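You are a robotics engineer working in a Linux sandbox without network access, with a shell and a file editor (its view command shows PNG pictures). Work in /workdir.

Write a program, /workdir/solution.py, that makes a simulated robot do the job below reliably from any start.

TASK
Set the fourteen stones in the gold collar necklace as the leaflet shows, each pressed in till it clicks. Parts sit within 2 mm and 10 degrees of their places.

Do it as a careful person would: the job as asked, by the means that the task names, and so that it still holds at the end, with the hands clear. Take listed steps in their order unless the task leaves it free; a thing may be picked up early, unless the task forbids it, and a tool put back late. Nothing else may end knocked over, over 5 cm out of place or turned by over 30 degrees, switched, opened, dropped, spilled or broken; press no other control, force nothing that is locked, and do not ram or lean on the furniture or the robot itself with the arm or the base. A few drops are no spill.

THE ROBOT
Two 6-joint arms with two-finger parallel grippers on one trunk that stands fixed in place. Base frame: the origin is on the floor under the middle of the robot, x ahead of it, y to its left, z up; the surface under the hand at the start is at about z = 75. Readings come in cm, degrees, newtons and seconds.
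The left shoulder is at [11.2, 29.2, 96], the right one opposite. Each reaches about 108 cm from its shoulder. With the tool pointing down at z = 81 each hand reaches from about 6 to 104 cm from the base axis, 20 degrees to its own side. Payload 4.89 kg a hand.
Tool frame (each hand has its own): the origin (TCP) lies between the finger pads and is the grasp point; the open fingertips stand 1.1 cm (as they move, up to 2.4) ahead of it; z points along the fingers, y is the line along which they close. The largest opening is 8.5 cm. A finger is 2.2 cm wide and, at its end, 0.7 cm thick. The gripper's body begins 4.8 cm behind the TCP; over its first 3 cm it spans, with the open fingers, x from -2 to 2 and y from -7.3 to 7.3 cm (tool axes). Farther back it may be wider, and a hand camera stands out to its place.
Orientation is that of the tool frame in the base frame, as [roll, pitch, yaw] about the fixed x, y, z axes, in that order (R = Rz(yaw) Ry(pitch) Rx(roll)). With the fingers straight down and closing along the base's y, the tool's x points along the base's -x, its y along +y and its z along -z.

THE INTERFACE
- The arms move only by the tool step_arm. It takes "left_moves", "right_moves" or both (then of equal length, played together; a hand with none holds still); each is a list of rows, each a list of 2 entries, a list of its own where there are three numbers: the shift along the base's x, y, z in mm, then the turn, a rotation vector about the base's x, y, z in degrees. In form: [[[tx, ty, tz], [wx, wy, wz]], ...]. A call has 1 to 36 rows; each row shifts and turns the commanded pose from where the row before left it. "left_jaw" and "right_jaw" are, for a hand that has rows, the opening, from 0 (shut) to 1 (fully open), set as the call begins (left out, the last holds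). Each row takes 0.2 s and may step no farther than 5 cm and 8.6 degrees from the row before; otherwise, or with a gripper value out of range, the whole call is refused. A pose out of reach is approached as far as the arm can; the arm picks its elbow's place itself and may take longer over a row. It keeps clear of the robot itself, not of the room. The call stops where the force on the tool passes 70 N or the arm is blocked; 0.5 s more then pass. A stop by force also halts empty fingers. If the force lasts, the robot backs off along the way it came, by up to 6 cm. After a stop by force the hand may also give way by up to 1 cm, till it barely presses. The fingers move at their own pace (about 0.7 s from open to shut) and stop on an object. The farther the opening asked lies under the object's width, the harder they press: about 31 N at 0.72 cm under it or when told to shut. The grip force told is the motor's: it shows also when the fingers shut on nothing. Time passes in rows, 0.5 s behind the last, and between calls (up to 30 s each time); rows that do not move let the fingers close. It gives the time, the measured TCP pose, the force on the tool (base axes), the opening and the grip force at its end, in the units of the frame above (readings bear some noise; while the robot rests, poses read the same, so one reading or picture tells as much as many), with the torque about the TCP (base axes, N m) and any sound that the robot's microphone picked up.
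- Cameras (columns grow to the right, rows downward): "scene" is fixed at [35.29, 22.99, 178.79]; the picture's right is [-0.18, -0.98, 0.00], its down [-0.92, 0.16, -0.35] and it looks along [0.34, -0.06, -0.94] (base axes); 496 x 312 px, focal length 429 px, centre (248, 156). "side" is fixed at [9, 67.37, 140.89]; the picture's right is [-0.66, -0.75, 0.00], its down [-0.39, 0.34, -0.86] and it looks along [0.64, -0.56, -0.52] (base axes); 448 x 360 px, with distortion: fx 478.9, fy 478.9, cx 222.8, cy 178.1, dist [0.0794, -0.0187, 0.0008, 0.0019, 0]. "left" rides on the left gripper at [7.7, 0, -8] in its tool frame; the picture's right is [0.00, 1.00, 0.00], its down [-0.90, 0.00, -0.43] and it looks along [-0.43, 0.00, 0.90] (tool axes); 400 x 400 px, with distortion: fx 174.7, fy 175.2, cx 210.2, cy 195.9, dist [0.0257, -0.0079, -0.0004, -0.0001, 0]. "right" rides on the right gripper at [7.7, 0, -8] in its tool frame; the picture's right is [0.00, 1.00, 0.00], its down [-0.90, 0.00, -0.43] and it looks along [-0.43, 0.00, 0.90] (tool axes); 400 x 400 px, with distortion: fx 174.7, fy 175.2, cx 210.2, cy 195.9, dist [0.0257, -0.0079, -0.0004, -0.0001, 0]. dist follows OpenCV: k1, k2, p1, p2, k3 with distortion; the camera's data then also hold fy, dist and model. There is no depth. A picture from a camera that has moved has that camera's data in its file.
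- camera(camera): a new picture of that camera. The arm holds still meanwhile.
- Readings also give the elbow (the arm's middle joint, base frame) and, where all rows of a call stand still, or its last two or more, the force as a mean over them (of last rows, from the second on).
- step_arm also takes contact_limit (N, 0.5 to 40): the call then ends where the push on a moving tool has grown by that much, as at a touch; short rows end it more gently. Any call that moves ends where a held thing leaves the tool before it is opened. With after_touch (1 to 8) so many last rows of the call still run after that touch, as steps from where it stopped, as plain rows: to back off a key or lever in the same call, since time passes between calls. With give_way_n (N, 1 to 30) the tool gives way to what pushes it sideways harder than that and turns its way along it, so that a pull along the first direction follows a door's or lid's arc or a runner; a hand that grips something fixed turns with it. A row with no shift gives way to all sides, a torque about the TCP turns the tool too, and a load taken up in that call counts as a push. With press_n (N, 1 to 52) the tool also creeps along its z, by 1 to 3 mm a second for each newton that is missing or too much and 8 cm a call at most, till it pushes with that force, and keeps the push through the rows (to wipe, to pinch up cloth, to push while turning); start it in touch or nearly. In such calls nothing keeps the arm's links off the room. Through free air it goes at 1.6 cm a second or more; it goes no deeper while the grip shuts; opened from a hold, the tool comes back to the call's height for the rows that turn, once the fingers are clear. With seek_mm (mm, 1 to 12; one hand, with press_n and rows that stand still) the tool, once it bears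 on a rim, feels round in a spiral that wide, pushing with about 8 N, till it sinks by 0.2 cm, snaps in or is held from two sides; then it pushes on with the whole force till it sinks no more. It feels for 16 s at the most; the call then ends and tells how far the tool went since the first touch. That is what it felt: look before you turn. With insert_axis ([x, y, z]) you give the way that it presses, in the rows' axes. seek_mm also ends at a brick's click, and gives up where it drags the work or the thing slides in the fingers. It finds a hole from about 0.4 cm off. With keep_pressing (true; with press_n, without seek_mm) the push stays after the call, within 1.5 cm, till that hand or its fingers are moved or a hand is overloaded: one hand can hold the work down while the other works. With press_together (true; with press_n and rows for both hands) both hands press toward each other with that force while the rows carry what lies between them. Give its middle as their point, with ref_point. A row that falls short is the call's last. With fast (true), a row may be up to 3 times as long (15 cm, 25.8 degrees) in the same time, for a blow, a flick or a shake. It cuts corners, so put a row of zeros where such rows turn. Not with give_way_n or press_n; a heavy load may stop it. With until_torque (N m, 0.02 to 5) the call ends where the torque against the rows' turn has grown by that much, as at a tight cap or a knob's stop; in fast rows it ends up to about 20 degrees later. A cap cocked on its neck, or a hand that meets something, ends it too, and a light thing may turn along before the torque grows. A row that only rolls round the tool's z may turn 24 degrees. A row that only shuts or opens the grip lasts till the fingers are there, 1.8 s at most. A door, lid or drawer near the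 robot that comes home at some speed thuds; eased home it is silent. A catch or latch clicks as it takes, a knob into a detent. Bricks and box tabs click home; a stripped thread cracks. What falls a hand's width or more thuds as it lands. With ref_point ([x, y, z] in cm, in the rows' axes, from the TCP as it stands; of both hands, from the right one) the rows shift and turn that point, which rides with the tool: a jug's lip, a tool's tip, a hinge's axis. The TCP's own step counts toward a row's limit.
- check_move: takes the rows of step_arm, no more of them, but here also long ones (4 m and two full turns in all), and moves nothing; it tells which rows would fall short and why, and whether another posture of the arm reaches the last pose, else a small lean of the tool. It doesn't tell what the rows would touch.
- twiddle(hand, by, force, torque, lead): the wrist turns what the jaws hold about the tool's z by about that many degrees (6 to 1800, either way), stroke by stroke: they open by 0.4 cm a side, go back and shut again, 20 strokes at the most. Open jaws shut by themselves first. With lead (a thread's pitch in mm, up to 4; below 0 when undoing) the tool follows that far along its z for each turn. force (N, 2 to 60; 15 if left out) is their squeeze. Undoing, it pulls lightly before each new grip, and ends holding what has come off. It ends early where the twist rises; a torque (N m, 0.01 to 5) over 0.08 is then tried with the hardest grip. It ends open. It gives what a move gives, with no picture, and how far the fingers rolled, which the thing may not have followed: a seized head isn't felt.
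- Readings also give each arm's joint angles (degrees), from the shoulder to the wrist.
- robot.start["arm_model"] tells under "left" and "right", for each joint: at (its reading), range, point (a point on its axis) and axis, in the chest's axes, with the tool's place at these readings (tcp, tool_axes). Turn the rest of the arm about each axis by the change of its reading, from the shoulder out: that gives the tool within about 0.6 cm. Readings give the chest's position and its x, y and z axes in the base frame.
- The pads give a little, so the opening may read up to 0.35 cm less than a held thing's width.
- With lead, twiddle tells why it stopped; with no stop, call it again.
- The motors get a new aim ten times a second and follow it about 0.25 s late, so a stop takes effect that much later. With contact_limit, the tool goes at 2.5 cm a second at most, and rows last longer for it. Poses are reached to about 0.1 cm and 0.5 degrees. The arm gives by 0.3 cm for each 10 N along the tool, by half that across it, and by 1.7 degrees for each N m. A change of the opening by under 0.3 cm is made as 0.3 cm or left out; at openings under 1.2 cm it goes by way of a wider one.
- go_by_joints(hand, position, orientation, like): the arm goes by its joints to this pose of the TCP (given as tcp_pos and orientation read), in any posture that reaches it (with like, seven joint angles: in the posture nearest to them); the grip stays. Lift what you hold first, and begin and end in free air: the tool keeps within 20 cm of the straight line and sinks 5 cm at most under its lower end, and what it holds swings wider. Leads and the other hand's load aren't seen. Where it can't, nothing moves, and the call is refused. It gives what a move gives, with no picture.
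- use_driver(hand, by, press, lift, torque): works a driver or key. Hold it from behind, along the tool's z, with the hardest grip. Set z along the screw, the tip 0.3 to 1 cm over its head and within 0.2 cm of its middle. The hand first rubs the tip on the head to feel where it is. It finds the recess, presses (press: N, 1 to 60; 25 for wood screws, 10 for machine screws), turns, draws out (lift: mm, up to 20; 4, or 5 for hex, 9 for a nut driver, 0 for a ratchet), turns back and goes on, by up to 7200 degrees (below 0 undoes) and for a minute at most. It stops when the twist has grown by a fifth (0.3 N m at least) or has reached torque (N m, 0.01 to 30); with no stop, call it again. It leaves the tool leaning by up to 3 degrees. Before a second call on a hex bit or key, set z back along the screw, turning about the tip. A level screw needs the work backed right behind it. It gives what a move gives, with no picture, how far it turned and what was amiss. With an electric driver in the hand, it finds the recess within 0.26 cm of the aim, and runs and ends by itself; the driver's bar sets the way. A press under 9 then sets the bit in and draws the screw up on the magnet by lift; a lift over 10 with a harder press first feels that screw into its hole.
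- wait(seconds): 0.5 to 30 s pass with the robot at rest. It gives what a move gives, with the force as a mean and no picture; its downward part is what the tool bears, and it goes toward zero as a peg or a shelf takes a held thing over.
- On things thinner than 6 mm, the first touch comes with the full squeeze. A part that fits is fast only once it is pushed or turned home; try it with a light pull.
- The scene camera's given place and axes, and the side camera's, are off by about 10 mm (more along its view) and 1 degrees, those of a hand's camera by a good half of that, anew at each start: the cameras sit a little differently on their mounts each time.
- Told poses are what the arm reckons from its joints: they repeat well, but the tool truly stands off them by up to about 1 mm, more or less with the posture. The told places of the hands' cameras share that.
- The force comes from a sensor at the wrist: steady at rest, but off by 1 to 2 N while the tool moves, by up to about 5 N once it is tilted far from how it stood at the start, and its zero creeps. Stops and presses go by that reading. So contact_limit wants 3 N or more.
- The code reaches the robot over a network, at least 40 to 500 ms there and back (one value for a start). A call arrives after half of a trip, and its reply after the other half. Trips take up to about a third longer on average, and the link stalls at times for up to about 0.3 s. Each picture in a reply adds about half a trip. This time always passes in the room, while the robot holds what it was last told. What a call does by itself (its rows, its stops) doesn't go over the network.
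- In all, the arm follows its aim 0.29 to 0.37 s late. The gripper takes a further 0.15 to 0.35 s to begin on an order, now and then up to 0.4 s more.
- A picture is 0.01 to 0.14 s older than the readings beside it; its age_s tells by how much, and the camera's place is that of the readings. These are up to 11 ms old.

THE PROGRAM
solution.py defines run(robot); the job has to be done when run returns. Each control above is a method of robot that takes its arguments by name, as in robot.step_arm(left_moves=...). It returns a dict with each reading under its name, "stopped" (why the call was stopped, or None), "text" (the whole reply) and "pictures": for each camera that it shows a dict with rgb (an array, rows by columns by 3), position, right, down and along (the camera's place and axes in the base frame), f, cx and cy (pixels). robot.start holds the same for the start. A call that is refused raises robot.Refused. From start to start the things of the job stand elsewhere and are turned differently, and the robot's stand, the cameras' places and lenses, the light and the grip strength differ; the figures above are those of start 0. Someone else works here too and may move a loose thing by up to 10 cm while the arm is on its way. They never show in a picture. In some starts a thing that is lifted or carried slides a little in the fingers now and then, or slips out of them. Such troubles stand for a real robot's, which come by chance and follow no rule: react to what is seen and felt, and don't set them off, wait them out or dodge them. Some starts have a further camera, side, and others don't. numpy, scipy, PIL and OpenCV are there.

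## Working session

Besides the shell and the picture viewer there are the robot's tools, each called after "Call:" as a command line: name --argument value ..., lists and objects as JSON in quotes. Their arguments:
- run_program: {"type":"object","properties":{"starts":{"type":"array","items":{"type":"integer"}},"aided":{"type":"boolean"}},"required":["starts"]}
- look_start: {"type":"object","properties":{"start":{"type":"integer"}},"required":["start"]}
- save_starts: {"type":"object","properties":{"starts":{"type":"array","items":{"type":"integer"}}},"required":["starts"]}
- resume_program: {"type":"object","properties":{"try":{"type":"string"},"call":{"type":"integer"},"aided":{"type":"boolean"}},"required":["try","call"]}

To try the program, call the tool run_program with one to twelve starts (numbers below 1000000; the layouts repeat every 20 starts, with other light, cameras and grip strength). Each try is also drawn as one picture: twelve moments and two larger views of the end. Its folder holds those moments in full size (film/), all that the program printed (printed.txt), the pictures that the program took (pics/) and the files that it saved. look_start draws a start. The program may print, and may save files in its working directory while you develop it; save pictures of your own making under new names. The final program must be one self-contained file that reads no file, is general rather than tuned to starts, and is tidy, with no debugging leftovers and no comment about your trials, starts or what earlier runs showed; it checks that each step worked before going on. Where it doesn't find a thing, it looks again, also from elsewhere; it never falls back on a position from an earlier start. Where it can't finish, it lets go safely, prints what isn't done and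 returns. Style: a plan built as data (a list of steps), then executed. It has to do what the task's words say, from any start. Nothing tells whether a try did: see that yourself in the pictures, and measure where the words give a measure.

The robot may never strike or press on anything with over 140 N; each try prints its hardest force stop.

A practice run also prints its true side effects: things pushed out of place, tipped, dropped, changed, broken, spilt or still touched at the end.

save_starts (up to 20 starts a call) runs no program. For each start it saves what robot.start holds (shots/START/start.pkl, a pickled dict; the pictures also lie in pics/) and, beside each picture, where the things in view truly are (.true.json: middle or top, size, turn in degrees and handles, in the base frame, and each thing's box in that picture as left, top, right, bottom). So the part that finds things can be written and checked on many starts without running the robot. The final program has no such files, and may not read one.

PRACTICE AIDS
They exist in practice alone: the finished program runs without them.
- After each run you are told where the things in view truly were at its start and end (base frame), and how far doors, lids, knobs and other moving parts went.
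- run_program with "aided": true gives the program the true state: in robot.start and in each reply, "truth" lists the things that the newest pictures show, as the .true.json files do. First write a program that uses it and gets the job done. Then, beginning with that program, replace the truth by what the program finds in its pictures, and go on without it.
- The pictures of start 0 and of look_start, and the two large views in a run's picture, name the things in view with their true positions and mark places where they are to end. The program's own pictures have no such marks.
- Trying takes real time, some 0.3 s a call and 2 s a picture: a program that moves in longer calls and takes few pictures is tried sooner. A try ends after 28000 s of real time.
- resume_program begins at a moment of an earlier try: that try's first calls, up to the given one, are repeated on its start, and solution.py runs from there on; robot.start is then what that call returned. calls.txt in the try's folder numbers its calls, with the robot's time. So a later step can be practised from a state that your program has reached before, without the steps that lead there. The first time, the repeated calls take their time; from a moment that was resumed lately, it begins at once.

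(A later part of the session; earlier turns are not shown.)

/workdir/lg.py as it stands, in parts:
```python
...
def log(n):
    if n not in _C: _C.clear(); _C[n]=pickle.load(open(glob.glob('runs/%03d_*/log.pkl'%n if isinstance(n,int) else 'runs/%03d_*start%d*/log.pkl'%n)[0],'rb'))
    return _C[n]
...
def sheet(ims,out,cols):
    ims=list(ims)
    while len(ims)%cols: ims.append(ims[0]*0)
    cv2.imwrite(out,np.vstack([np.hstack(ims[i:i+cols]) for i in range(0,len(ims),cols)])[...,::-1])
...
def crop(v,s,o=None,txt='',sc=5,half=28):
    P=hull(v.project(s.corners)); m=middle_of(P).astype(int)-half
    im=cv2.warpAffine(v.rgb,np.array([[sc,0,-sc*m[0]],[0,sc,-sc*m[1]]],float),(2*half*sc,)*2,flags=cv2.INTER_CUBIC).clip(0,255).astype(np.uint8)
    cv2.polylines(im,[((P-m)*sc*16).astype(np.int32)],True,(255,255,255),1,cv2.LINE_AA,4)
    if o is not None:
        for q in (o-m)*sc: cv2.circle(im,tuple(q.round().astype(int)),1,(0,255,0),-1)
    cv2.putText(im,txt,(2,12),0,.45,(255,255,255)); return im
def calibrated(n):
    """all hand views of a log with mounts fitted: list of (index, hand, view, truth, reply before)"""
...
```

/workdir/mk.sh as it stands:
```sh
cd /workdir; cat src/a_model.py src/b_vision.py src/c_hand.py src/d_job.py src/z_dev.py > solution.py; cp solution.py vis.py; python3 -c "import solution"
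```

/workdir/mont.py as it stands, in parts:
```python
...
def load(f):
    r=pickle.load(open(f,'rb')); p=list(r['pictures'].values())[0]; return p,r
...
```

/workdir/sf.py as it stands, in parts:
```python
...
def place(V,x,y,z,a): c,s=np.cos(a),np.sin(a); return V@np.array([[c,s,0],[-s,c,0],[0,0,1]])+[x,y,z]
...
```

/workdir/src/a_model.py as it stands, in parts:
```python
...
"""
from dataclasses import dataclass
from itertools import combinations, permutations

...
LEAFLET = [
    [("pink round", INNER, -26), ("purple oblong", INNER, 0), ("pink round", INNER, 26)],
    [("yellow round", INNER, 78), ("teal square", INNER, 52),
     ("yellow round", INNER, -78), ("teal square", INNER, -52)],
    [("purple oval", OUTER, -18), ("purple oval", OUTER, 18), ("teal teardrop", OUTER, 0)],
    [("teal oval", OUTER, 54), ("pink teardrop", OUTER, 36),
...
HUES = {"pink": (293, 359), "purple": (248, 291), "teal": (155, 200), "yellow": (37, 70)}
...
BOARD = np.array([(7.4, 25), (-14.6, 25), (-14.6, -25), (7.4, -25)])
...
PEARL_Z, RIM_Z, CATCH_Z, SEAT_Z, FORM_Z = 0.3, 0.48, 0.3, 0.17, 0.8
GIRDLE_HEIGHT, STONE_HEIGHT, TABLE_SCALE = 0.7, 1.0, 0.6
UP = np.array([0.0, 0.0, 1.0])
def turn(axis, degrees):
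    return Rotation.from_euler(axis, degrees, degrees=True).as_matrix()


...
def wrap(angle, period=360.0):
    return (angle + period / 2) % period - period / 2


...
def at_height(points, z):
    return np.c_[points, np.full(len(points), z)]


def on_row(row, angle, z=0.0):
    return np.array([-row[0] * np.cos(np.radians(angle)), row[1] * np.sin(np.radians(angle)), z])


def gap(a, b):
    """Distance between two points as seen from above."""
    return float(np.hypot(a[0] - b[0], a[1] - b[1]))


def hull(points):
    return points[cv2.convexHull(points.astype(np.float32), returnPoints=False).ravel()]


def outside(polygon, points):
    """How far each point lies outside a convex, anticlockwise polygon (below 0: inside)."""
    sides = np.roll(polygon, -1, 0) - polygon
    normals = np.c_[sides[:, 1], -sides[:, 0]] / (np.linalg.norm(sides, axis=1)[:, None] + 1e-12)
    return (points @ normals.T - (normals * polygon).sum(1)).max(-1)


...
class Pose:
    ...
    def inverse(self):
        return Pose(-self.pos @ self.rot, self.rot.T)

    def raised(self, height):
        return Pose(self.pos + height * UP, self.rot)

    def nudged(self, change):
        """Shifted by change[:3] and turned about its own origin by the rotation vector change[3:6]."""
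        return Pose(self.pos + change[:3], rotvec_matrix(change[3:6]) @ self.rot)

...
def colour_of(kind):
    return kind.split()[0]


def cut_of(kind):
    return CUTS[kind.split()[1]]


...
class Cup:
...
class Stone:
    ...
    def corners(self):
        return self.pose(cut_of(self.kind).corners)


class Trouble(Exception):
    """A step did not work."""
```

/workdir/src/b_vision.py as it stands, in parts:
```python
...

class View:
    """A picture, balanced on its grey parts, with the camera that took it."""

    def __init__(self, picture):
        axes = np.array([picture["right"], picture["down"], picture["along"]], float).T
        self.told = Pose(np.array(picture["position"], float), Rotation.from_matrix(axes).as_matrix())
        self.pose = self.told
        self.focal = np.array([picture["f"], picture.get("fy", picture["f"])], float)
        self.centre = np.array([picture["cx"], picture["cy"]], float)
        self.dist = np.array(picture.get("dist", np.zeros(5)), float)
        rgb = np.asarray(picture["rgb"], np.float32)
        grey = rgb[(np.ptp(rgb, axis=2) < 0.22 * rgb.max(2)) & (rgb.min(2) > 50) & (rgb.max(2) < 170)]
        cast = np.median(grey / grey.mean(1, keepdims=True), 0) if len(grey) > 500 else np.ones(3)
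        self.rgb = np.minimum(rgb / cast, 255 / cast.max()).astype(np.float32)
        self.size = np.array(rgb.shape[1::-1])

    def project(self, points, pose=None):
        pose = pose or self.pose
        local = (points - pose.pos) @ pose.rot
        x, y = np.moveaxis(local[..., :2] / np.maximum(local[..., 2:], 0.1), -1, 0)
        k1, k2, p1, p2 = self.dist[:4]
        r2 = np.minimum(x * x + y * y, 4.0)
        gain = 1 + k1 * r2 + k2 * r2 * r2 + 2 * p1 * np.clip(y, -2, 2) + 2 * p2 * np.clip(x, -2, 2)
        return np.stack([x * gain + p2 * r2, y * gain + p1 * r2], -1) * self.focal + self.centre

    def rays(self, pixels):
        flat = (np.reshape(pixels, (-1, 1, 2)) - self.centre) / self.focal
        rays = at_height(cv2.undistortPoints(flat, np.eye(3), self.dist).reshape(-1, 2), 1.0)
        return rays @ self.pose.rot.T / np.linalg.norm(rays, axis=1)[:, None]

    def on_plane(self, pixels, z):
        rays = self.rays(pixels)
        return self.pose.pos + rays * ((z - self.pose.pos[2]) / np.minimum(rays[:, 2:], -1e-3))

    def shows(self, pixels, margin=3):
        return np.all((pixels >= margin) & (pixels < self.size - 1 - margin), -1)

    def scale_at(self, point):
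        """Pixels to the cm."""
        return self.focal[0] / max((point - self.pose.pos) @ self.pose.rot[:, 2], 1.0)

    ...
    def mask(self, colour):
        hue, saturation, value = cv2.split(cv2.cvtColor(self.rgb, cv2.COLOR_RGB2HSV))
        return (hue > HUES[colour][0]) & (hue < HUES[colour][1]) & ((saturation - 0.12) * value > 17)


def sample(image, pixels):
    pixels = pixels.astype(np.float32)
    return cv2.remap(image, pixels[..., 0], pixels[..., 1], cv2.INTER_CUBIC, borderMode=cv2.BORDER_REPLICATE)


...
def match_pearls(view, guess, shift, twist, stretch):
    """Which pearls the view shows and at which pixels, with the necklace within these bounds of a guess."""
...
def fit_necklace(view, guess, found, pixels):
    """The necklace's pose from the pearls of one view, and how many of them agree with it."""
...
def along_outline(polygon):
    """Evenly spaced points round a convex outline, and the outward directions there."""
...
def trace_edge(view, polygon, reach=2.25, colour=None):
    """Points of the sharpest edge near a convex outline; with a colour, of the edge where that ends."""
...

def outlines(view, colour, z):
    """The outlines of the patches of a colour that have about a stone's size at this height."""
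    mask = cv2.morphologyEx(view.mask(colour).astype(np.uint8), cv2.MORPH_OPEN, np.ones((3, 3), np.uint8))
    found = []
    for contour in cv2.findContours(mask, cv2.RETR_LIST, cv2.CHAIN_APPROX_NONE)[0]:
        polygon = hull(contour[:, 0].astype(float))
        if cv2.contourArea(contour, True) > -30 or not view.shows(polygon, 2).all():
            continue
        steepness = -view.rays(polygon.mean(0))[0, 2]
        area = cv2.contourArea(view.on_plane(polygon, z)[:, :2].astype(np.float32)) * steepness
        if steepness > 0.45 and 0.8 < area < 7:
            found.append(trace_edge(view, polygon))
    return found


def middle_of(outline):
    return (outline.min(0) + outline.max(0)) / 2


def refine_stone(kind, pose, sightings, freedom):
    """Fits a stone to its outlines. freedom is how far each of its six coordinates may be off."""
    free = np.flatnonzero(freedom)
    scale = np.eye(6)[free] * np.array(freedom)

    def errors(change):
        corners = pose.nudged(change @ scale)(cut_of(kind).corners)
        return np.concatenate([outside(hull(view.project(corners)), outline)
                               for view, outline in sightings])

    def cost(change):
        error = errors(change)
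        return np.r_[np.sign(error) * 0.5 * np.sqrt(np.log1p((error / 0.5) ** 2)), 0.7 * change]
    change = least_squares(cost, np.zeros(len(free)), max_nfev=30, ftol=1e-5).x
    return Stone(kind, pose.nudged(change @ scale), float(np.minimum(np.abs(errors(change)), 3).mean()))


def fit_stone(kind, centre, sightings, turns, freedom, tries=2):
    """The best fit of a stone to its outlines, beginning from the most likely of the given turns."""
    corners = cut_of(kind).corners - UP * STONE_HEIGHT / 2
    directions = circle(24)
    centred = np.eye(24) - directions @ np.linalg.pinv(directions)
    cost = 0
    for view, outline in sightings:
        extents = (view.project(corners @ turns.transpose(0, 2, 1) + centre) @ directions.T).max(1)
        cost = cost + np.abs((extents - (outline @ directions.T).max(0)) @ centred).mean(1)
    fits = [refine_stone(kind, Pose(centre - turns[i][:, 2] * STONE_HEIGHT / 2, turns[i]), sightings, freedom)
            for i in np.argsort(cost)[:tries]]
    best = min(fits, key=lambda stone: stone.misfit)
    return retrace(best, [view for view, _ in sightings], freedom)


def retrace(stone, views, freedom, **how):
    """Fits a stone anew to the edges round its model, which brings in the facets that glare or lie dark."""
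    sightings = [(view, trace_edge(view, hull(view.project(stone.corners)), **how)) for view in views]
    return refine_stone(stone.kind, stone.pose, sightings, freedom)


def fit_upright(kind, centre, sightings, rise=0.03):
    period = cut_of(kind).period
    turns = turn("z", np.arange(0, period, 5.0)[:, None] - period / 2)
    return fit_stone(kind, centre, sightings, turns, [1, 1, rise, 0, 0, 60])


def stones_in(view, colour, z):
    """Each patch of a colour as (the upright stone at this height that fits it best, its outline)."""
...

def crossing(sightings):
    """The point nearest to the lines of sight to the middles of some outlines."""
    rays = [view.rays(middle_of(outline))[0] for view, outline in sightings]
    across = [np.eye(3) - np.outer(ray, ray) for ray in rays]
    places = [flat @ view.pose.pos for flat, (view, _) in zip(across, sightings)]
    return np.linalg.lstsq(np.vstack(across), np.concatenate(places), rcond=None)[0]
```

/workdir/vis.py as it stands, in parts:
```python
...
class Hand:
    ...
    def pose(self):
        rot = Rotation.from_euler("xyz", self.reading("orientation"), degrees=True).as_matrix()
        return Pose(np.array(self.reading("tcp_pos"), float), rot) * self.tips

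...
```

```bash
cd /workdir; cat > t5.py <<'E'
from lg import *
import re
cases=[]
for s in (3,6,7,8,9,10):
    n=(8,s); V,N=calibrated(n); D={x[0]:x for x in V}
    L=open('runs/008_start%d/notes.txt'%s).read().split('\n')
    for j,l in enumerate(L):
        if "{'name'" in l:
            t=eval(l.split(' ',1)[1]); ids=[int(x.split()[0]) for x in L[j:j+6]]
            views=[D[i][2] for i in ids]; h=D[ids[0]][1]; neck=N[h][1]
            f,p=match_pearls(views[0],neck,1,6,.03); q,c=fit_necklace(views[0],neck,f,p); neck=q.raised(neck.pos[2]-q.pos[2])
            T={(x['name'],tuple(x['centre'])) for i in ids for x in D[i][3] if x['name'].endswith('stone') and x['centre']!=t['centre']}
            cups=[Cup(k,on_row(r,a)) for st in LEAFLET for k,r,a in st]
            for c in cups: c.done=any(nm.startswith(c.kind) and gap(p,neck(c.place))<.5 for nm,p in T)
            cases.append((s,ids,t,views,neck,cups))
pickle.dump(cases,open('cases.pkl','wb'))
print(len(cases))
print({k:np.round(v,1).tolist() for k,v in log(n)[0]['arm_model']['left'].items()})
ims=[]
for s,ids,t,views,neck,cups in cases:
    if t['tilt']>20 or (s,ids[0]) in ((8,203),):
        for v in views:
            m=v.project(np.array(t['centre'])).astype(int)-35
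            ims.append(cv2.warpAffine(v.rgb,np.array([[3,0,-3*m[0]],[0,3,-3*m[1]]],float),(210,210),flags=cv2.INTER_CUBIC).clip(0,255).astype(np.uint8)[::-1,::-1])
sheet(ims,'v/a.png',6)
E
python3 t5.py; for s in 007_start3 008_start3 008_start9 008_start10 008_start6 008_start7 008_start8; do awk -v s=$s '$2=="held"{x=$3; gsub(/\[/,"",x); t=$NF; gsub(/[t}]/,"",t); if (x>0.16||x<-0.16||t+0>2) print s,$0}' runs/$s/notes.txt | awk '{x=$4; gsub(/\[/,"",x); t=$NF; gsub(/[t}]/,"",t); if (x+0>0.16||x+0<-0.16||t+0>2) print}' | cut -c1-170; done
```

```text
21
007_start3 76 held [-0.01 0.03 0.00] 0.00 {yellow round <61.71 8.59 80.12 y-6.9 t0.4> m1.37 true [61.5, 10.3, 78.1] y-157 t180}
008_start3 80 held [0.18 0.00 0.00] 1.73 19.20 {yellow round <60.89 2.34 80.24 y90.1 t0.3> m0.27 true [61.0, 2.1, 80.9] y90 t1}
008_start9 98 held [0.23 0.08 0.00] 1.77 17.10 {yellow round <60.69 12.14 80.23 y90.4 t0.1> m0.34 true [60.8, 12.1, 80.8] y87 t0}
008_start10 136 held [0.34 0.05 -0.00] 1.73 16.80 {yellow round <60.81 -16.43 80.31 y-119.5 t0.3> m0.41 true [60.9, -16.2, 80.8] y-89 t1}
008_start7 134 held [0.23 -0.09 0.00] 1.76 17.20 {yellow round <60.70 -16.04 80.37 y-119.5 t0.4> m0.43 true [60.8, -15.9, 80.9] y-88 t1}
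008_start8 132 held [0.36 -0.04 -0.00] 1.76 18.10 {yellow round <65.74 -16.36 80.35 y-119.9 t0.2> m0.50 true [65.9, -16.1, 80.9] y-89 t0}Traceback (most recent call last):
  File "/workdir/t5.py", line 18, in <module>
    print({k:np.round(v,1).tolist() for k,v in log(n)[0]['arm_model']['left'].items()})
             ~~~~~~~~^^^^^
    return _wrapfunc(a, 'round', decimals=decimals, out=out)
    return _wrapit(obj, method, *args, **kwds)
    result = getattr(arr, method)(*args, **kwds)
numpy._core._exceptions._UFuncOutputCastingError: Cannot cast ufunc 'multiply' output from dtype('float64') to dtype('bool') with casting rule 'same_kind'
```

View /workdir/v/a.png

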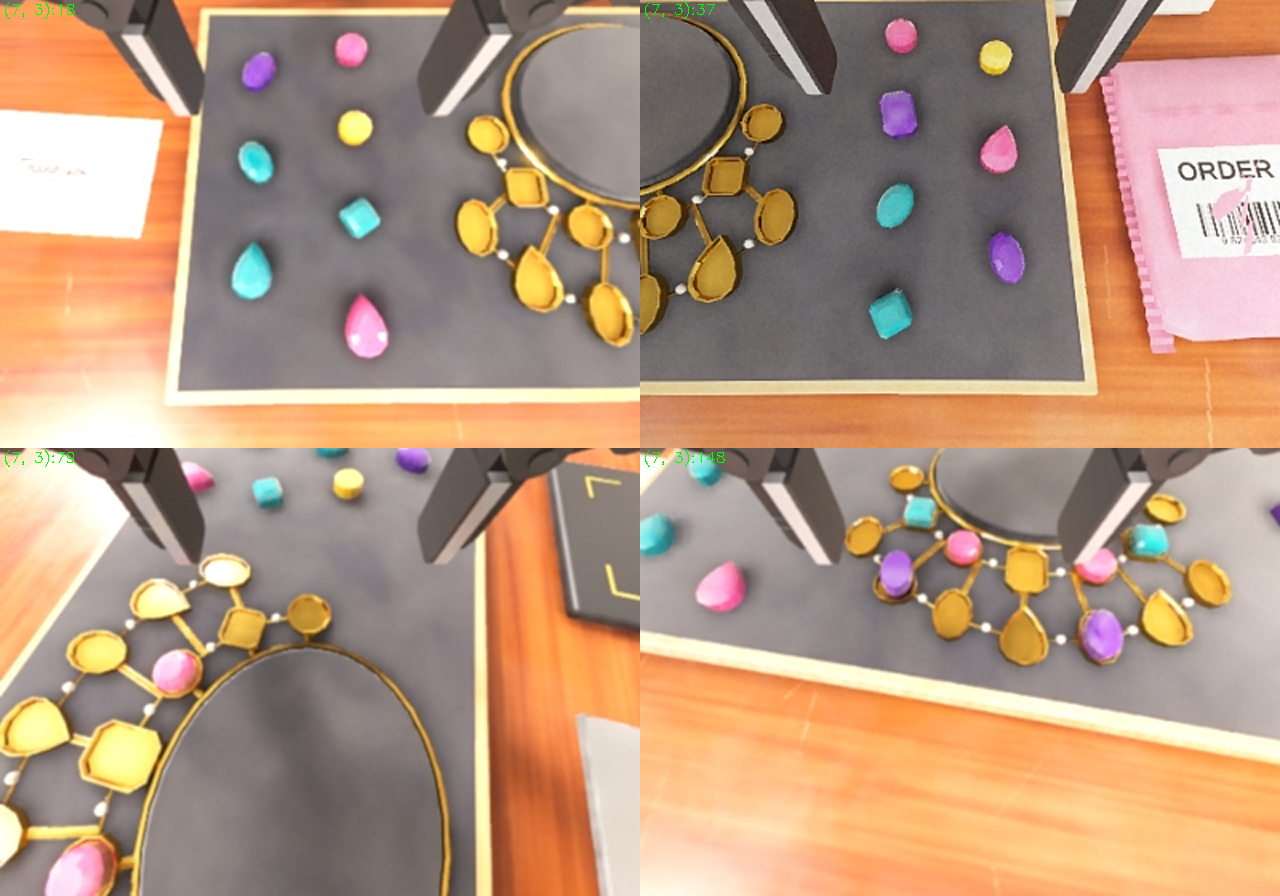

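```bash
cd /workdir; cat > t5b.py <<'E'
from lg import *
cases=pickle.load(open('cases.pkl','rb'))
print(pickle.load(open('shots/0/start.pkl','rb'))['arm_model']['left'])
ims=[]
for s,ids,t,views,neck,cups in cases:
    if t['tilt']>20:
        for v in views:
            m=v.project(np.array(t['centre'])).astype(int)-35
            ims.append(cv2.warpAffine(v.rgb,np.array([[3,0,-3*m[0]],[0,3,-3*m[1]]],float),(210,210),flags=cv2.INTER_CUBIC).clip(0,255).astype(np.uint8)[::-1,::-1])
sheet(ims,'v/a.png',6)
E
python3 t5b.py
```

```text
{'at': [-22.25, 6.81, 0.0, 87.65, 94.56, 89.98, -22.14], 'range': [[-170.0, 170.0], [-95.0, 112.0], [0.0, 0.0], [2.0, 164.0], [-66.0, 273.0], [-170.0, 170.0], [-175.0, 175.0]], 'point': [[6.0, 42.0, 0.0], [11.23, 29.23, 0.0], [11.23, 29.23, 0.0], [10.93, 43.26, 42.2], [47.1, 58.06, 39.15], [51.91, 46.31, 39.15], [61.18, 50.1, 29.17]], 'axis': [[0.0, 0.0, -1.0], [-0.3787, 0.9255, 0.0], [0.0, 0.0, 0.0], [-0.3787, 0.9255, 0.0], [0.3787, -0.9255, 0.0], [0.9255, 0.3787, 0.0017], [-0.0017, -0.0003, 1.0]], 'slides': [False, False, False, False, False, False, False], 'tcp': [61.21, 50.1, 14.96], 'tool_axes': [[-1.0, -0.0019, -0.0017], [-0.0019, 1.0, 0.0003], [0.0017, 0.0003, -1.0]]}
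```

View /workdir/v/a.png

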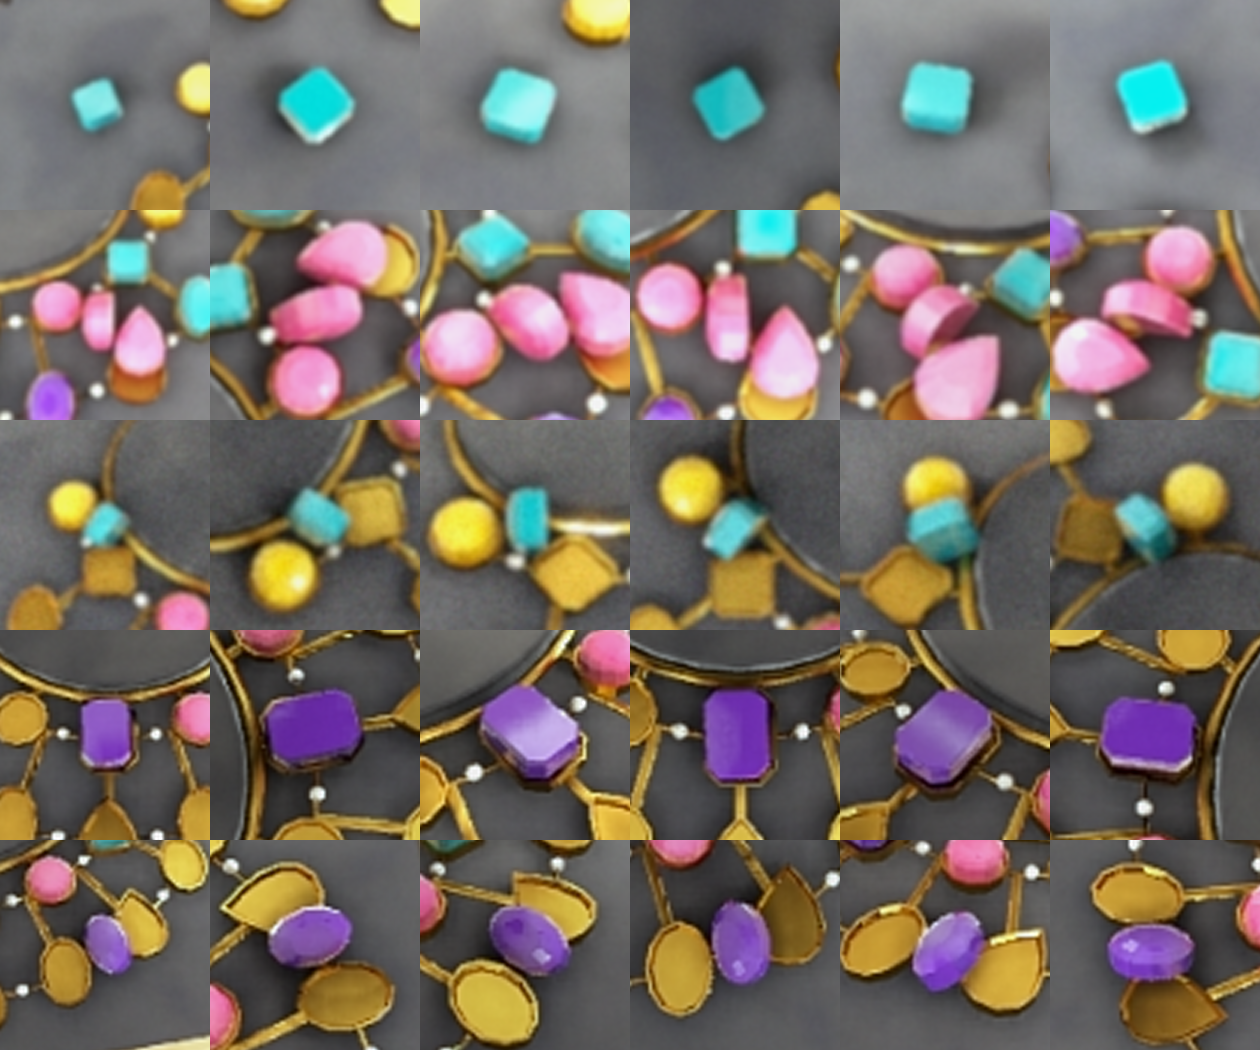

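```bash
cd /workdir; cat > ed.py <<'E'
def sub(f,a,b,n=1):
    f='src/'+f; s=open(f).read(); assert s.count(a)==n,(f,s.count(a),a); open(f,'w').write(s.replace(a,b))
def between(f,a,b,new):
    f='src/'+f; s=open(f).read(); i=s.index(a); j=s.index(b,i+1) if b else len(s); open(f,'w').write(s[:i]+new+s[j:])
E
python3 - <<'E'
from ed import *
sub('a_model.py','from dataclasses import dataclass\n','import copy\nfrom dataclasses import dataclass\n')
sub('a_model.py','''        return self.pose(cut_of(self.kind).corners)
''','''        return self.pose(cut_of(self.kind).corners)

    def overturned(self):
        """The stone with its girdle where it is and its crown on the other face."""
        return Stone(self.kind, self.pose * Pose(GIRDLE_HEIGHT * UP, turn("x", 180)), self.misfit)
''')
sub('b_vision.py','''        self.size = np.array(rgb.shape[1::-1])
''','''        self.size = np.array(rgb.shape[1::-1])
        self.hidden = np.zeros(rgb.shape[:2], np.uint8)

    def without(self, solids):
        """The same view, with the pixels that some convex solids cover left out of account."""
        hidden = np.zeros_like(self.hidden)
        for pixels in map(self.project, solids):
            if self.shows(pixels).any():
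                cv2.fillConvexPoly(hidden, np.round(hull(pixels) * 8).astype(np.int32), 1, shift=3)
        view = copy.copy(self)
        view.hidden = cv2.dilate(hidden, disc(3))
        return view

    def unhidden(self, pixels):
        return pixels[sample(cv2.dilate(self.hidden, disc(5)), pixels[None])[0] == 0]
''')
sub('b_vision.py','''        return (hue > HUES[colour][0]) & (hue < HUES[colour][1]) & ((saturation - 0.12) * value > 17)

''','''        mask = (hue > HUES[colour][0]) & (hue < HUES[colour][1]) & ((saturation - 0.12) * value > 17)
        return cv2.morphologyEx(mask & ~self.hidden, cv2.MORPH_OPEN, disc(7 if colour == "yellow" else 3))


def disc(width):
    return cv2.getStructuringElement(cv2.MORPH_ELLIPSE, (width, width))

''')
between('b_vision.py','def outlines(','def middle_of','''def outlines(view, colour, z):
    """The outlines of the patches of a colour that have about a stone's size at this height."""
    found = []
    for contour in cv2.findContours(view.mask(colour), cv2.RETR_LIST, cv2.CHAIN_APPROX_NONE)[0]:
        polygon = hull(contour[:, 0].astype(float))
        if cv2.contourArea(contour, True) > -30 or not view.shows(polygon, 2).all():
            continue
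        steepness = -view.rays(polygon.mean(0))[0, 2]
        area = cv2.contourArea(view.on_plane(polygon, z)[:, :2].astype(np.float32)) * steepness
        if steepness > 0.45 and 0.6 < area < 7:
            found.append(trace_edge(view, polygon))
    return found


''')
sub('b_vision.py','''    scale = np.eye(6)[free] * np.array(freedom)
''','''    scale = np.eye(6)[free] * np.array(freedom)
    sightings = [(view, view.unhidden(outline)) for view, outline in sightings]
    if sum(len(outline) for _, outline in sightings) < 20:
        return Stone(kind, pose, 3.0)
''')
between('b_vision.py','def crossing(',None,'''def crossing(sightings):
    """The point nearest to the lines of sight to the middles of some outlines."""
    rays = [view.rays(middle_of(outline))[0] for view, outline in sightings]
    across = [np.eye(3) - np.outer(ray, ray) for ray in rays]
    places = [flat @ view.pose.pos for flat, (view, _) in zip(across, sightings)]
    return np.linalg.lstsq(np.vstack(across), np.concatenate(places), rcond=None)[0]


def sightings_near(place, colour, views, reach):
    """In each view, the patch of a colour that shows nearest to a place."""
    sightings = []
    for view in views:
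        found = outlines(view, colour, place[2])
        off = [np.linalg.norm(middle_of(outline) - view.project(place)) for outline in found]
        if found and min(off) < reach * view.scale_at(place):
            sightings.append((view, found[np.argmin(off)]))
    return sightings


def fit_anyhow(kind, sightings):
    """Fits a stone that may lie any way up to its outlines in several views."""
    turns = Rotation.random(2500, random_state=0).as_matrix()
    return fit_stone(kind, crossing(sightings), sightings, turns, ANYHOW, tries=4)


def facet_contrast(stone, views):
    """How much the shade changes across the edge of the flat top that the stone's crown has, if it is up."""
    top = stone if stone.pose.tilt < 90 else stone.overturned()
    rim = along_outline(cut_of(stone.kind).outline)[0]
    rings = np.array([at_height(rim * scale, z) for scale, z in ((0.2, 1.0), (0.45, 1.0), (0.7, 0.92))])
    bends = []
    for view in views:
        shades = sample(view.rgb, view.project(top.pose(rings))).mean(2)
        bends.append(np.abs(ndimage.gaussian_filter1d(np.diff(shades, 2, axis=0)[0], 2, mode="wrap")) / shades.mean())
    return float(np.percentile(bends, 60))
''')
sub('b_vision.py','class View:','''ANYHOW = [1, 1, 1, 60, 60, 60]


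class View:''')
E
sh mk.sh; cat > t6.py <<'E'
from lg import *
import time
cases=pickle.load(open('cases.pkl','rb'))
ims=[]
def one(kind,p,views,neck,cups,tag,skip=None):
    col=colour_of(kind)
    known=[neck(cut_of(c.kind).corners+c.place+SEAT_Z*UP) for c in cups if c.done and colour_of(c.kind)==col and c is not skip]
    if col=='yellow': known+=[neck(c.corners) for c in cups]
    vs=[v.without(known) for v in views[1:]]
    t0=time.time(); S=sightings_near(p,col,vs,1.5)
    if len(S)<3: print(tag,kind,'few',len(S)); return
    a=fit_anyhow(kind,S); b=retrace(a.overturned(),[v for v,_ in S],ANYHOW); a=retrace(a,[v for v,_ in S],ANYHOW)
    if a.pose.tilt>90: a,b=b,a
    print(tag,kind,len(S),'| up',a.centre-p,'y%.0f t%.0f m%.2f z%.2f'%(a.pose.yaw,a.pose.tilt,a.misfit,a.pose.pos[2]-neck.pos[2]),'| dn t%.0f m%.2f'%(b.pose.tilt,b.misfit),'fc %.3f'%facet_contrast(a,[v for v,_ in S]),'%.1fs'%(time.time()-t0))
    return a,S
for s,ids,t,views,neck,cups in cases:
    one(t['name'][:-6],np.array(t['centre']),views,neck,cups,'%d:%d y%d t%d'%(s,ids[0],wrap(t['yaw']+90),t['tilt']))
for s,ids,t,views,neck,cups in cases[::2]+[c for c in cases if c[2]['tilt']==93]:
    for c in cups:
        if c.done and gap(neck(c.place),t['centre'])<(7 if 'yellow' in c.kind else 3.3): one(c.kind,neck(c.place+.67*UP),views,neck,cups,'seated %d:%d'%(s,ids[0]),c)
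E
python3 t6.py
```

```text
Traceback (most recent call last):
  File "/workdir/t6.py", line 17, in <module>
    one(t['name'][:-6],np.array(t['centre']),views,neck,cups,'%d:%d y%d t%d'%(s,ids[0],wrap(t['yaw']+90),t['tilt']))
    ~~~^^^^^^^^^^^^^^^^^^^^^^^^^^^^^^^^^^^^^^^^^^^^^^^^^^^^^^^^^^^^^^^^^^^^^^^^^^^^^^^^^^^^^^^^^^^^^^^^^^^^^^^^^^^^^
  File "/workdir/t6.py", line 9, in one
    vs=[v.without(known) for v in views[1:]]
        ~~~~~~~~~^^^^^^^
  File "/workdir/vis.py", line 221, in without
    hidden = np.zeros_like(self.hidden)
                           ^^^^^^^^^^^
AttributeError: 'View' object has no attribute 'hidden'. Did you mean: 'unhidden'?
```

```bash
cd /workdir; sed -i 's/^ims=\[\]$/for c in cases:\n    for v in c[3]: v.hidden=np.zeros((400,400),np.uint8)/' t6.py; OMP_NUM_THREADS=1 python3 t6.py
```

```text
3:98 y29 t180 teal square 5 | up [-0.04  0.16  0.21] y119 t1 m0.25 z0.30 | dn t179 m0.25 fc 0.023 0.2s
3:189 y-1 t0 teal teardrop 5 | up [-0.02  0.09 -0.05] y-1 t5 m0.31 z0.54 | dn t175 m0.31 fc 0.052 0.2s
3:248 y4 t0 pink teardrop 5 | up [ 0.1  -0.09 -0.01] y4 t2 m0.23 z0.06 | dn t178 m0.23 fc 0.087 0.2s
3:271 y90 t90 pink teardrop 3 | up [-0.2   0.07  0.08] y-179 t26 m1.17 z0.52 | dn t156 m1.16 fc 0.093 0.3s
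6:186 y-1 t0 teal teardrop 5 | up [-0.11  0.13 -0.11] y-2 t1 m0.35 z0.48 | dn t179 m0.35 fc 0.067 0.2s
6:225 y-1 t0 pink teardrop 5 | up [-0.09  0.1  -0.11] y-0 t5 m0.31 z0.48 | dn t175 m0.31 fc 0.054 0.2s
6:264 y-1 t0 pink teardrop 5 | up [ 0.12 -0.04 -0.04] y-2 t1 m0.31 z0.48 | dn t179 m0.31 fc 0.048 0.2s
7:203 y-1 t0 teal teardrop 5 | up [ 0.   -0.07 -0.02] y-1 t2 m0.33 z0.47 | dn t178 m0.33 fc 0.079 0.2s
7:240 y1 t0 pink teardrop 5 | up [ 0.04 -0.06 -0.01] y1 t0 m0.37 z0.49 | dn t180 m0.37 fc 0.062 0.2s
7:280 y1 t0 pink teardrop 5 | up [-0.17  0.01  0.04] y1 t1 m0.36 z0.53 | dn t179 m0.36 fc 0.059 0.2s
8:203 y7 t11 teal teardrop 5 | up [ 0.06 -0.04 -0.05] y6 t15 m0.35 z0.47 | dn t165 m0.35 fc 0.058 0.2s
8:240 y-2 t0 pink teardrop 5 | up [ 0.06 -0.04 -0.07] y-1 t3 m0.32 z0.53 | dn t177 m0.32 fc 0.063 0.2s
8:279 y-2 t0 pink teardrop 5 | up [-0.12 -0.19  0.  ] y-2 t3 m0.30 z0.55 | dn t177 m0.30 fc 0.081 0.2s
9:117 y51 t93 teal square 5 | up [-0.19 -0.17 -0.15] y-137 t88 m0.68 z0.87 | dn t93 m0.56 fc 0.200 0.2s
9:209 y3 t0 teal teardrop 5 | up [-0.1  -0.09 -0.01] y-0 t7 m0.38 z0.54 | dn t173 m0.38 fc 0.052 0.2s
9:246 y3 t0 pink teardrop 5 | up [-0.14 -0.    0.02] y3 t1 m0.32 z0.56 | dn t179 m0.32 fc 0.041 0.2s
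10:64 y-177 t180 purple oblong 5 | up [-0.09 -0.13  0.24] y2 t1 m0.39 z0.46 | dn t179 m0.39 fc 0.034 0.1s
10:171 y9 t31 purple oval 5 | up [-0.01 -0.15  0.03] y10 t31 m0.37 z0.42 | dn t153 m0.41 fc 0.110 0.2s
10:213 y0 t0 teal teardrop 5 | up [ 0.11  0.14 -0.03] y-1 t5 m0.28 z0.47 | dn t175 m0.28 fc 0.080 0.2s
10:251 y-1 t0 pink teardrop 5 | up [ 0.11  0.14 -0.01] y-2 t3 m0.25 z0.49 | dn t177 m0.25 fc 0.068 0.2s
10:291 y-1 t0 pink teardrop 5 | up [-0.03 -0.09 -0.02] y-1 t1 m0.24 z0.50 | dn t179 m0.24 fc 0.066 0.2s
seated 3:98 yellow round few 0
seated 6:186 purple oblong 5 | up [ 0.06 -0.    0.03] y-1 t2 m0.39 z0.20 | dn t178 m0.39 fc 0.051 0.2s
seated 6:264 yellow round few 0
seated 6:264 teal oval 5 | up [0.04 0.   0.06] y0 t1 m0.40 z0.23 | dn t179 m0.40 fc 0.052 0.2s
seated 7:240 yellow round few 0
seated 7:240 teal oval 5 | up [ 0.17 -0.04  0.19] y-180 t22 m0.58 z0.40 | dn t158 m0.59 fc 0.050 0.3s
seated 8:279 yellow round few 1
seated 8:279 teal oval 5 | up [ 0.09 -0.02  0.27] y1 t23 m0.63 z0.47 | dn t159 m0.63 fc 0.068 0.3s
seated 9:209 purple oblong 5 | up [ 0.09 -0.05  0.31] y-0 t16 m0.56 z0.50 | dn t164 m0.56 fc 0.090 0.2s
seated 10:213 purple oblong 5 | up [0.03 0.04 0.28] y-178 t3 m0.34 z0.46 | dn t177 m0.34 fc 0.021 0.2s
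seated 10:291 yellow round few 0
seated 10:291 teal oval 5 | up [0.09 0.05 0.04] y-180 t1 m0.44 z0.21 | dn t179 m0.44 fc 0.072 0.2s
seated 9:117 yellow round few 0
```

```bash
cd /workdir; cat > t7.py <<'E'
from lg import *
import vis,sys
cases=pickle.load(open('cases.pkl','rb'))
for c in cases:
    for v in c[3]: v.hidden=np.zeros((400,400),np.uint8)
ims=[]
def one(kind,p,views,neck,cups,skip=None):
    col=colour_of(kind)
    known=[neck(cut_of(c.kind).corners+c.place+SEAT_Z*UP) for c in cups if c.done and colour_of(c.kind)==col and c is not skip]
    vs=[v.without(known) for v in views[1:]]
    S=sightings_near(p,col,vs,1.5)
    a=fit_anyhow(kind,S)
    for v,o in S: ims.append(crop(v,a,o,'%.2f'%a.misfit,4,26))
    while len(ims)%5: ims.append(ims[0]*0)
for s,ids,t,views,neck,cups in cases:
    if (s,ids[0]) in ((9,117),): one(t['name'][:-6],np.array(t['centre']),views,neck,cups)
    for c in cups:
        if c.done and gap(neck(c.place),t['centre'])<3.3 and (s,ids[0]) in ((7,240),(9,209),(8,279)): one(c.kind,neck(c.place+.67*UP),views,neck,cups,c)
sheet(ims,'v/a.png',5)
E
python3 t7.py
```

```text
(no output)
```

View /workdir/v/a.png

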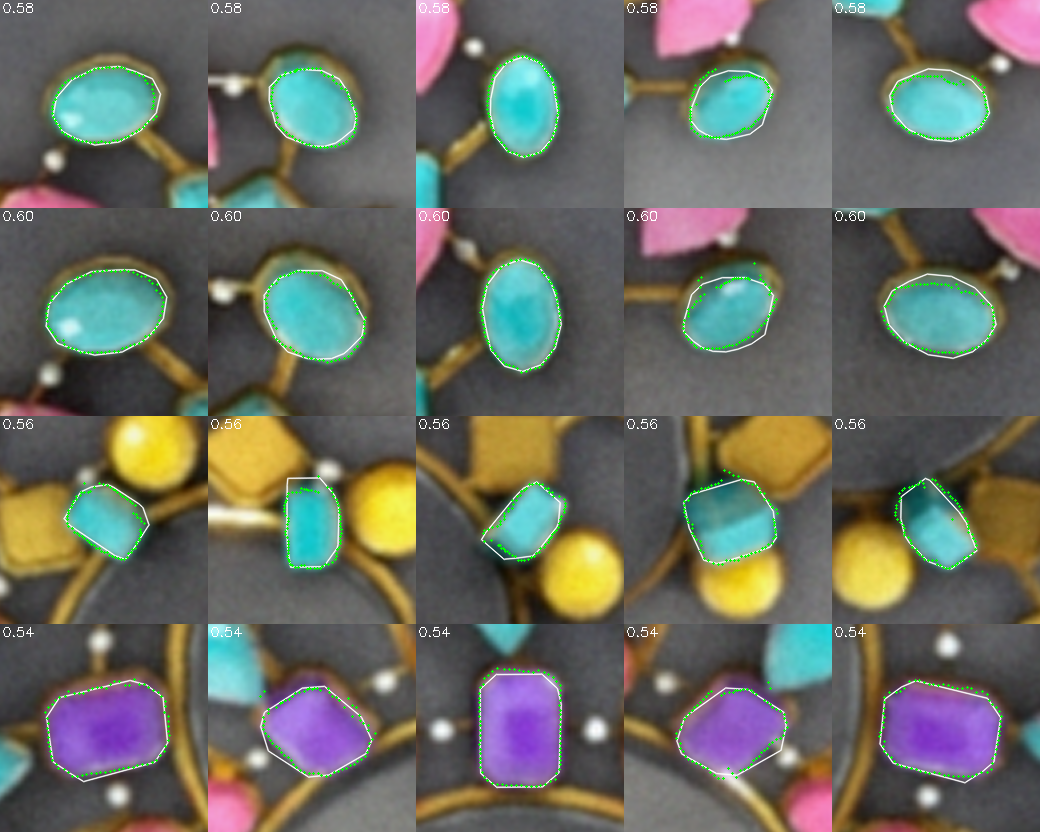

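```bash
cd /workdir; python3 - <<'E'
from ed import *
between('b_vision.py','def refine_stone(','def fit_stone','''def shade_weights(view, outline, centre):
    """1 along an outline's upper edge, less along its lower edge, which may lie dark or behind a rim."""
    down = view.project(centre - UP) - view.project(centre)
    spokes = outline - view.project(centre)
    lowness = spokes @ down / (np.linalg.norm(spokes, axis=1) + 1e-6) / max(np.linalg.norm(down), 3)
    return 1 - 0.6 * np.clip(2 * lowness, 0, 1)


def refine_stone(kind, pose, sightings, freedom):
    """Fits a stone to its outlines. freedom is how far each of its six coordinates may be off."""
    scale = np.diag(freedom)[np.flatnonzero(freedom)]
    sightings = [(view, view.unhidden(outline)) for view, outline in sightings]
    weights = np.concatenate([shade_weights(*sighting, Stone(kind, pose).centre) for sighting in sightings])
    if len(weights) < 20:
        return Stone(kind, pose, 3.0)

    def errors(change):
        corners = pose.nudged(change @ scale)(cut_of(kind).corners)
        error = np.concatenate([outside(hull(view.project(corners)), outline) for view, outline in sightings])
        return np.abs(error), np.where(error < 0, -weights, 1)

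    def cost(change):
        error, weight = errors(change)
        return np.r_[0.5 * weight * np.sqrt(np.log1p((error / 0.5) ** 2)), 0.7 * change]
    change = least_squares(cost, np.zeros(len(scale)), max_nfev=30, ftol=1e-5).x
    error, weight = errors(change)
    misfit = np.average(np.minimum(error, 3), weights=weight ** 2)
    return Stone(kind, pose.nudged(change @ scale), float(misfit))


''')
between('b_vision.py','def fit_anyhow(','def facet_contrast','''def fit_anyhow(kind, sightings):
    """Fits a stone that may lie any way up to its outlines in several views."""
    centre = crossing(sightings)
    flat = fit_upright(kind, centre, sightings, rise=1.0)
    leaning = fit_stone(kind, centre, sightings, Rotation.random(2500, 0).as_matrix(), ANYHOW, tries=8)
    return flat if flat.misfit < 1.2 * leaning.misfit + 0.03 else leaning


''')
E
sh mk.sh; sed -i "s/; a=retrace(a,\[v for v,_ in S\],ANYHOW)//; s/(7 if 'yellow' in c.kind else 3.3)/(0 if 'yellow' in c.kind else 3.8)/" t6.py; sed -i "s/^    if col=='yellow'.*/    if tag.startswith('3:271'): known=[neck(cut_of('pink round').corners+cups[0].place+SEAT_Z*UP),cut_of(kind).corners+[54.7,-14.1,78]]/" t6.py; OMP_NUM_THREADS=1 python3 t6.py | sed 's/ | dn t[0-9]*//; s/ 0\..s$//; s/teardrop/td/'
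cat > t8.py <<'E'
from lg import *
for n in [(7,3),(7,4),(7,5),(8,3),(8,6),(8,9),(8,10)]:
    V,N=calibrated(n); good=[];bad=[]
    ids=[int(l.split()[0]) for l in open('runs/%03d_start%d/notes.txt'%n) if l.split()[1] in('survey','stone')]
    for i,h,v,T in V:
        if i not in ids[:12]: continue
        neck=N[h][1]
        for c in HUES:
            for s,o in stones_in(v.without([neck(Cup(k,on_row(r,a)).corners*[1,1,2]) for st in LEAFLET for k,r,a in st]),c,neck.pos[2]):
                if gap(s.centre,v.pose.pos)>13 or outside(BOARD,neck.inverse()(s.centre)[:2])>0: continue
                t=[t for t in T if t['name'].startswith(c) and gap(t['centre'],s.centre)<1]
                if t: good.append((s.misfit,gap(t[0]['centre'],s.centre),abs(wrap(t[0]['yaw']+90-s.pose.yaw,cut_of(s.kind).period))*('round' not in s.kind),t[0]['name'].startswith(s.kind)))
                else: bad.append((round(s.misfit,2),s.kind[:1]))
    g=np.array(good); k=g[g[:,0]<.6]; print(n,len(g),'misfit',np.percentile(g[:,0],[50,90,100]),'err',np.percentile(k[:,1],[50,100]),'yaw',np.percentile(k[:,2],[90,100]),'wrong',g[g[:,3]==0,0],'false',sorted(bad)[:4])
E
OMP_NUM_THREADS=1 python3 t8.py
```

```text
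3:98 y29 t180 teal square 5 | up [-0.04  0.16  0.21] y29 t0 m0.25 z0.30 m0.24 fc 0.022
3:189 y-1 t0 teal td 5 | up [-0.02  0.08 -0.06] y-2 t0 m0.32 z0.53 m0.32 fc 0.047
3:248 y4 t0 pink td 5 | up [ 0.09 -0.09 -0.03] y4 t0 m0.19 z0.05 m0.19 fc 0.085
3:271 y90 t90 pink td 5 | up [-0.26  0.21 -0.  ] y-165 t0 m1.07 z0.38 m1.05 fc 0.112
6:186 y-1 t0 teal td 5 | up [-0.11  0.13 -0.12] y-1 t0 m0.29 z0.47 m0.29 fc 0.065
6:225 y-1 t0 pink td 5 | up [-0.09  0.12 -0.13] y-1 t0 m0.34 z0.46 m0.32 fc 0.054
6:264 y-1 t0 pink td 5 | up [ 0.12 -0.04 -0.04] y-2 t0 m0.31 z0.48 m0.31 fc 0.049
7:203 y-1 t0 teal td 5 | up [-0.   -0.08 -0.03] y-0 t0 m0.33 z0.46 m0.32 fc 0.083
7:240 y1 t0 pink td 5 | up [ 0.04 -0.05 -0.01] y1 t0 m0.38 z0.48 m0.38 fc 0.060
7:280 y1 t0 pink td 5 | up [-0.17  0.01  0.03] y1 t0 m0.37 z0.52 m0.36 fc 0.054
8:203 y7 t11 teal td 5 | up [ 0.1  -0.06 -0.08] y9 t0 m0.40 z0.42 m0.33 fc 0.057
8:240 y-2 t0 pink td 5 | up [ 0.06 -0.05 -0.08] y-1 t0 m0.33 z0.52 m0.33 fc 0.057
8:279 y-2 t0 pink td 5 | up [-0.12 -0.19 -0.01] y-2 t0 m0.32 z0.54 m0.31 fc 0.082
9:117 y51 t93 teal square 5 | up [-0.19 -0.15 -0.22] y-149 t84 m0.68 z0.77 m0.54 fc 0.195
9:209 y3 t0 teal td 5 | up [-0.1  -0.11 -0.02] y1 t0 m0.38 z0.52 m0.37 fc 0.064
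9:246 y3 t0 pink td 5 | up [-0.14 -0.01  0.02] y3 t0 m0.35 z0.56 m0.34 fc 0.039
10:64 y-177 t180 purple oblong 5 | up [-0.09 -0.14  0.23] y2 t0 m0.37 z0.45 m0.38 fc 0.033
10:171 y9 t31 purple oval 5 | up [-0.01 -0.15  0.02] y-170 t31 m0.36 z0.42 m0.41 fc 0.108
10:213 y0 t0 teal td 5 | up [ 0.1   0.13 -0.04] y-1 t0 m0.28 z0.46 m0.27 fc 0.087
10:251 y-1 t0 pink td 5 | up [ 0.11  0.14 -0.02] y-1 t0 m0.27 z0.48 m0.26 fc 0.074
10:291 y-1 t0 pink td 5 | up [-0.03 -0.09 -0.03] y-1 t0 m0.25 z0.50 m0.25 fc 0.063
seated 6:186 purple oblong 5 | up [ 0.06 -0.01  0.02] y-0 t0 m0.35 z0.19 m0.34 fc 0.044
seated 6:186 purple oval 5 | up [ 0.07 -0.03 -0.01] y-3 t0 m0.38 z0.16 m0.38 fc 0.066
seated 6:186 purple oval 5 | up [ 0.08  0.01 -0.01] y2 t0 m0.32 z0.16 m0.33 fc 0.062
seated 6:264 pink round 5 | up [0.08 0.01 0.01] y3 t0 m0.59 z0.18 m0.55 fc 0.041
seated 6:264 teal square 5 | up [0.08 0.01 0.05] y-1 t0 m0.42 z0.22 m0.42 fc 0.057
seated 6:264 teal oval 5 | up [ 0.03 -0.    0.05] y1 t0 m0.29 z0.22 m0.30 fc 0.051
seated 7:240 pink round 5 | up [ 0.08 -0.03  0.  ] y4 t0 m0.74 z0.17 m0.72 fc 0.066
seated 7:240 teal square 5 | up [ 0.11 -0.02  0.03] y-1 t0 m0.42 z0.20 m0.43 fc 0.061
seated 7:240 teal oval 5 | up [ 0.08 -0.02  0.02] y0 t0 m0.36 z0.19 m0.36 fc 0.061
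seated 8:203 purple oval 5 | up [ 0.02 -0.02  0.04] y-0 t0 m0.44 z0.21 m0.41 fc 0.077
seated 8:203 purple oval 5 | up [0.05 0.   0.04] y2 t0 m0.32 z0.21 m0.33 fc 0.057
seated 8:279 pink round 5 | up [0.04 0.02 0.08] y-0 t0 m0.68 z0.25 m0.68 fc 0.066
seated 8:279 teal square 5 | up [0.03 0.02 0.09] y-0 t0 m0.41 z0.26 m0.41 fc 0.092
seated 8:279 teal oval 5 | up [ 0.   -0.    0.06] y-0 t0 m0.38 z0.23 m0.40 fc 0.063
seated 9:209 purple oblong 5 | up [ 0.03 -0.05  0.09] y0 t0 m0.45 z0.26 m0.45 fc 0.061
seated 9:209 purple oval 5 | up [ 0.03 -0.03  0.07] y-3 t0 m0.38 z0.24 m0.38 fc 0.062
seated 10:213 purple oblong 5 | up [0.02 0.04 0.27] y2 t0 m0.38 z0.44 m0.37 fc 0.018
seated 10:213 purple oval 5 | up [ 0.05 -0.03 -0.02] y-1 t0 m0.34 z0.15 m0.33 fc 0.075
seated 10:291 pink round 5 | up [0.08 0.03 0.03] y0 t0 m0.64 z0.20 m0.64 fc 0.066
seated 10:291 teal square 5 | up [0.09 0.04 0.03] y0 t0 m0.42 z0.20 m0.43 fc 0.097
seated 10:291 teal oval 5 | up [0.08 0.04 0.02] y0 t0 m0.43 z0.19 m0.42 fc 0.075
(7, 3) 55 misfit [0.23 0.46 1.  ] err [0.11 0.25] yaw [1.3  2.56] wrong [0.73 0.73] false [(0.95, 'y'), (1.12, 'y'), (1.14, 'y'), (1.22, 'y')]
(7, 4) 55 misfit [0.21 0.29 1.04] err [0.1  0.22] yaw [ 2.04 24.83] wrong [0.48] false [(0.96, 'y'), (1.0, 'y'), (1.07, 'y'), (1.14, 'y')]
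(7, 5) 54 misfit [0.21 0.31 1.15] err [0.14 0.2 ] yaw [1.33 2.59] wrong [0.72] false [(0.81, 'y'), (0.97, 'y'), (1.27, 'y'), (1.36, 'y')]
(8, 3) 51 misfit [0.23 0.34 1.13] err [0.12 0.18] yaw [1.5  3.06] wrong [0.76] false [(1.04, 'y'), (1.04, 'y'), (1.05, 'y'), (1.11, 'y')]
(8, 6) 49 misfit [0.2  0.29 0.42] err [0.13 0.23] yaw [ 1.7  20.39] wrong [0.41] false [(1.08, 'y'), (1.17, 'y'), (1.2, 'y'), (1.23, 'y')]
(8, 9) 53 misfit [0.24 0.38 0.83] err [0.11 0.2 ] yaw [1.54 3.76] wrong [0.69 0.83] false [(0.91, 'y'), (0.99, 'y'), (1.08, 'y'), (1.18, 'y')]
(8, 10) 54 misfit [0.19 0.32 1.2 ] err [0.14 0.2 ] yaw [1.5  2.23] wrong [1.2] false [(1.14, 'y'), (1.15, 'y'), (1.23, 'y'), (1.28, 'y')]
```

```bash
cd /workdir; cat > t7.py <<'E'
from lg import *
cases=pickle.load(open('cases.pkl','rb'))
for c in cases:
    for v in c[3]: v.hidden=np.zeros((400,400),np.uint8)
ims=[]
for s,ids,t,views,neck,cups in cases:
    if (s,ids[0])==(3,271):
        kind='pink teardrop'; p=np.array(t['centre'])
        known=[neck(cut_of('pink round').corners+cups[0].place+SEAT_Z*UP),cut_of(kind).corners+[54.7,-14.1,78]]
        vs=[v.without(known) for v in views[1:]]
        S=sightings_near(p,'pink',vs,1.5)
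        a=fit_stone(kind, crossing(S), S, Rotation.random(2500, 0).as_matrix(), ANYHOW, tries=8)
        b=fit_stone(kind, crossing(S), S, Rotation.random(2500, 0).as_matrix(), ANYHOW, tries=200)
        for q in a,b: print(q.centre,q.pose.yaw,q.pose.tilt,q.misfit,q.corners[:,2].min())
        for v,o in S: ims.append(crop(v,a,v.unhidden(o),'%.2f'%a.misfit,4,30))
        for v,o in S:
            v=copy.copy(v); v.rgb=v.rgb*(1-.5*v.hidden[...,None]).astype(np.float32); ims.append(crop(v,b,None,'%.2f'%b.misfit,4,30))
sheet(ims,'v/a.png',5)
E
python3 t7.py
```

```text
[ 55.46 -12.24  78.01] 5.320048721721989 152.27706107630004 0.9481451254759443 77.24463453256183
[ 55.63 -12.16  78.32] 68.77656298130172 85.87863784458449 0.4549431877091298 77.4334224416541
```

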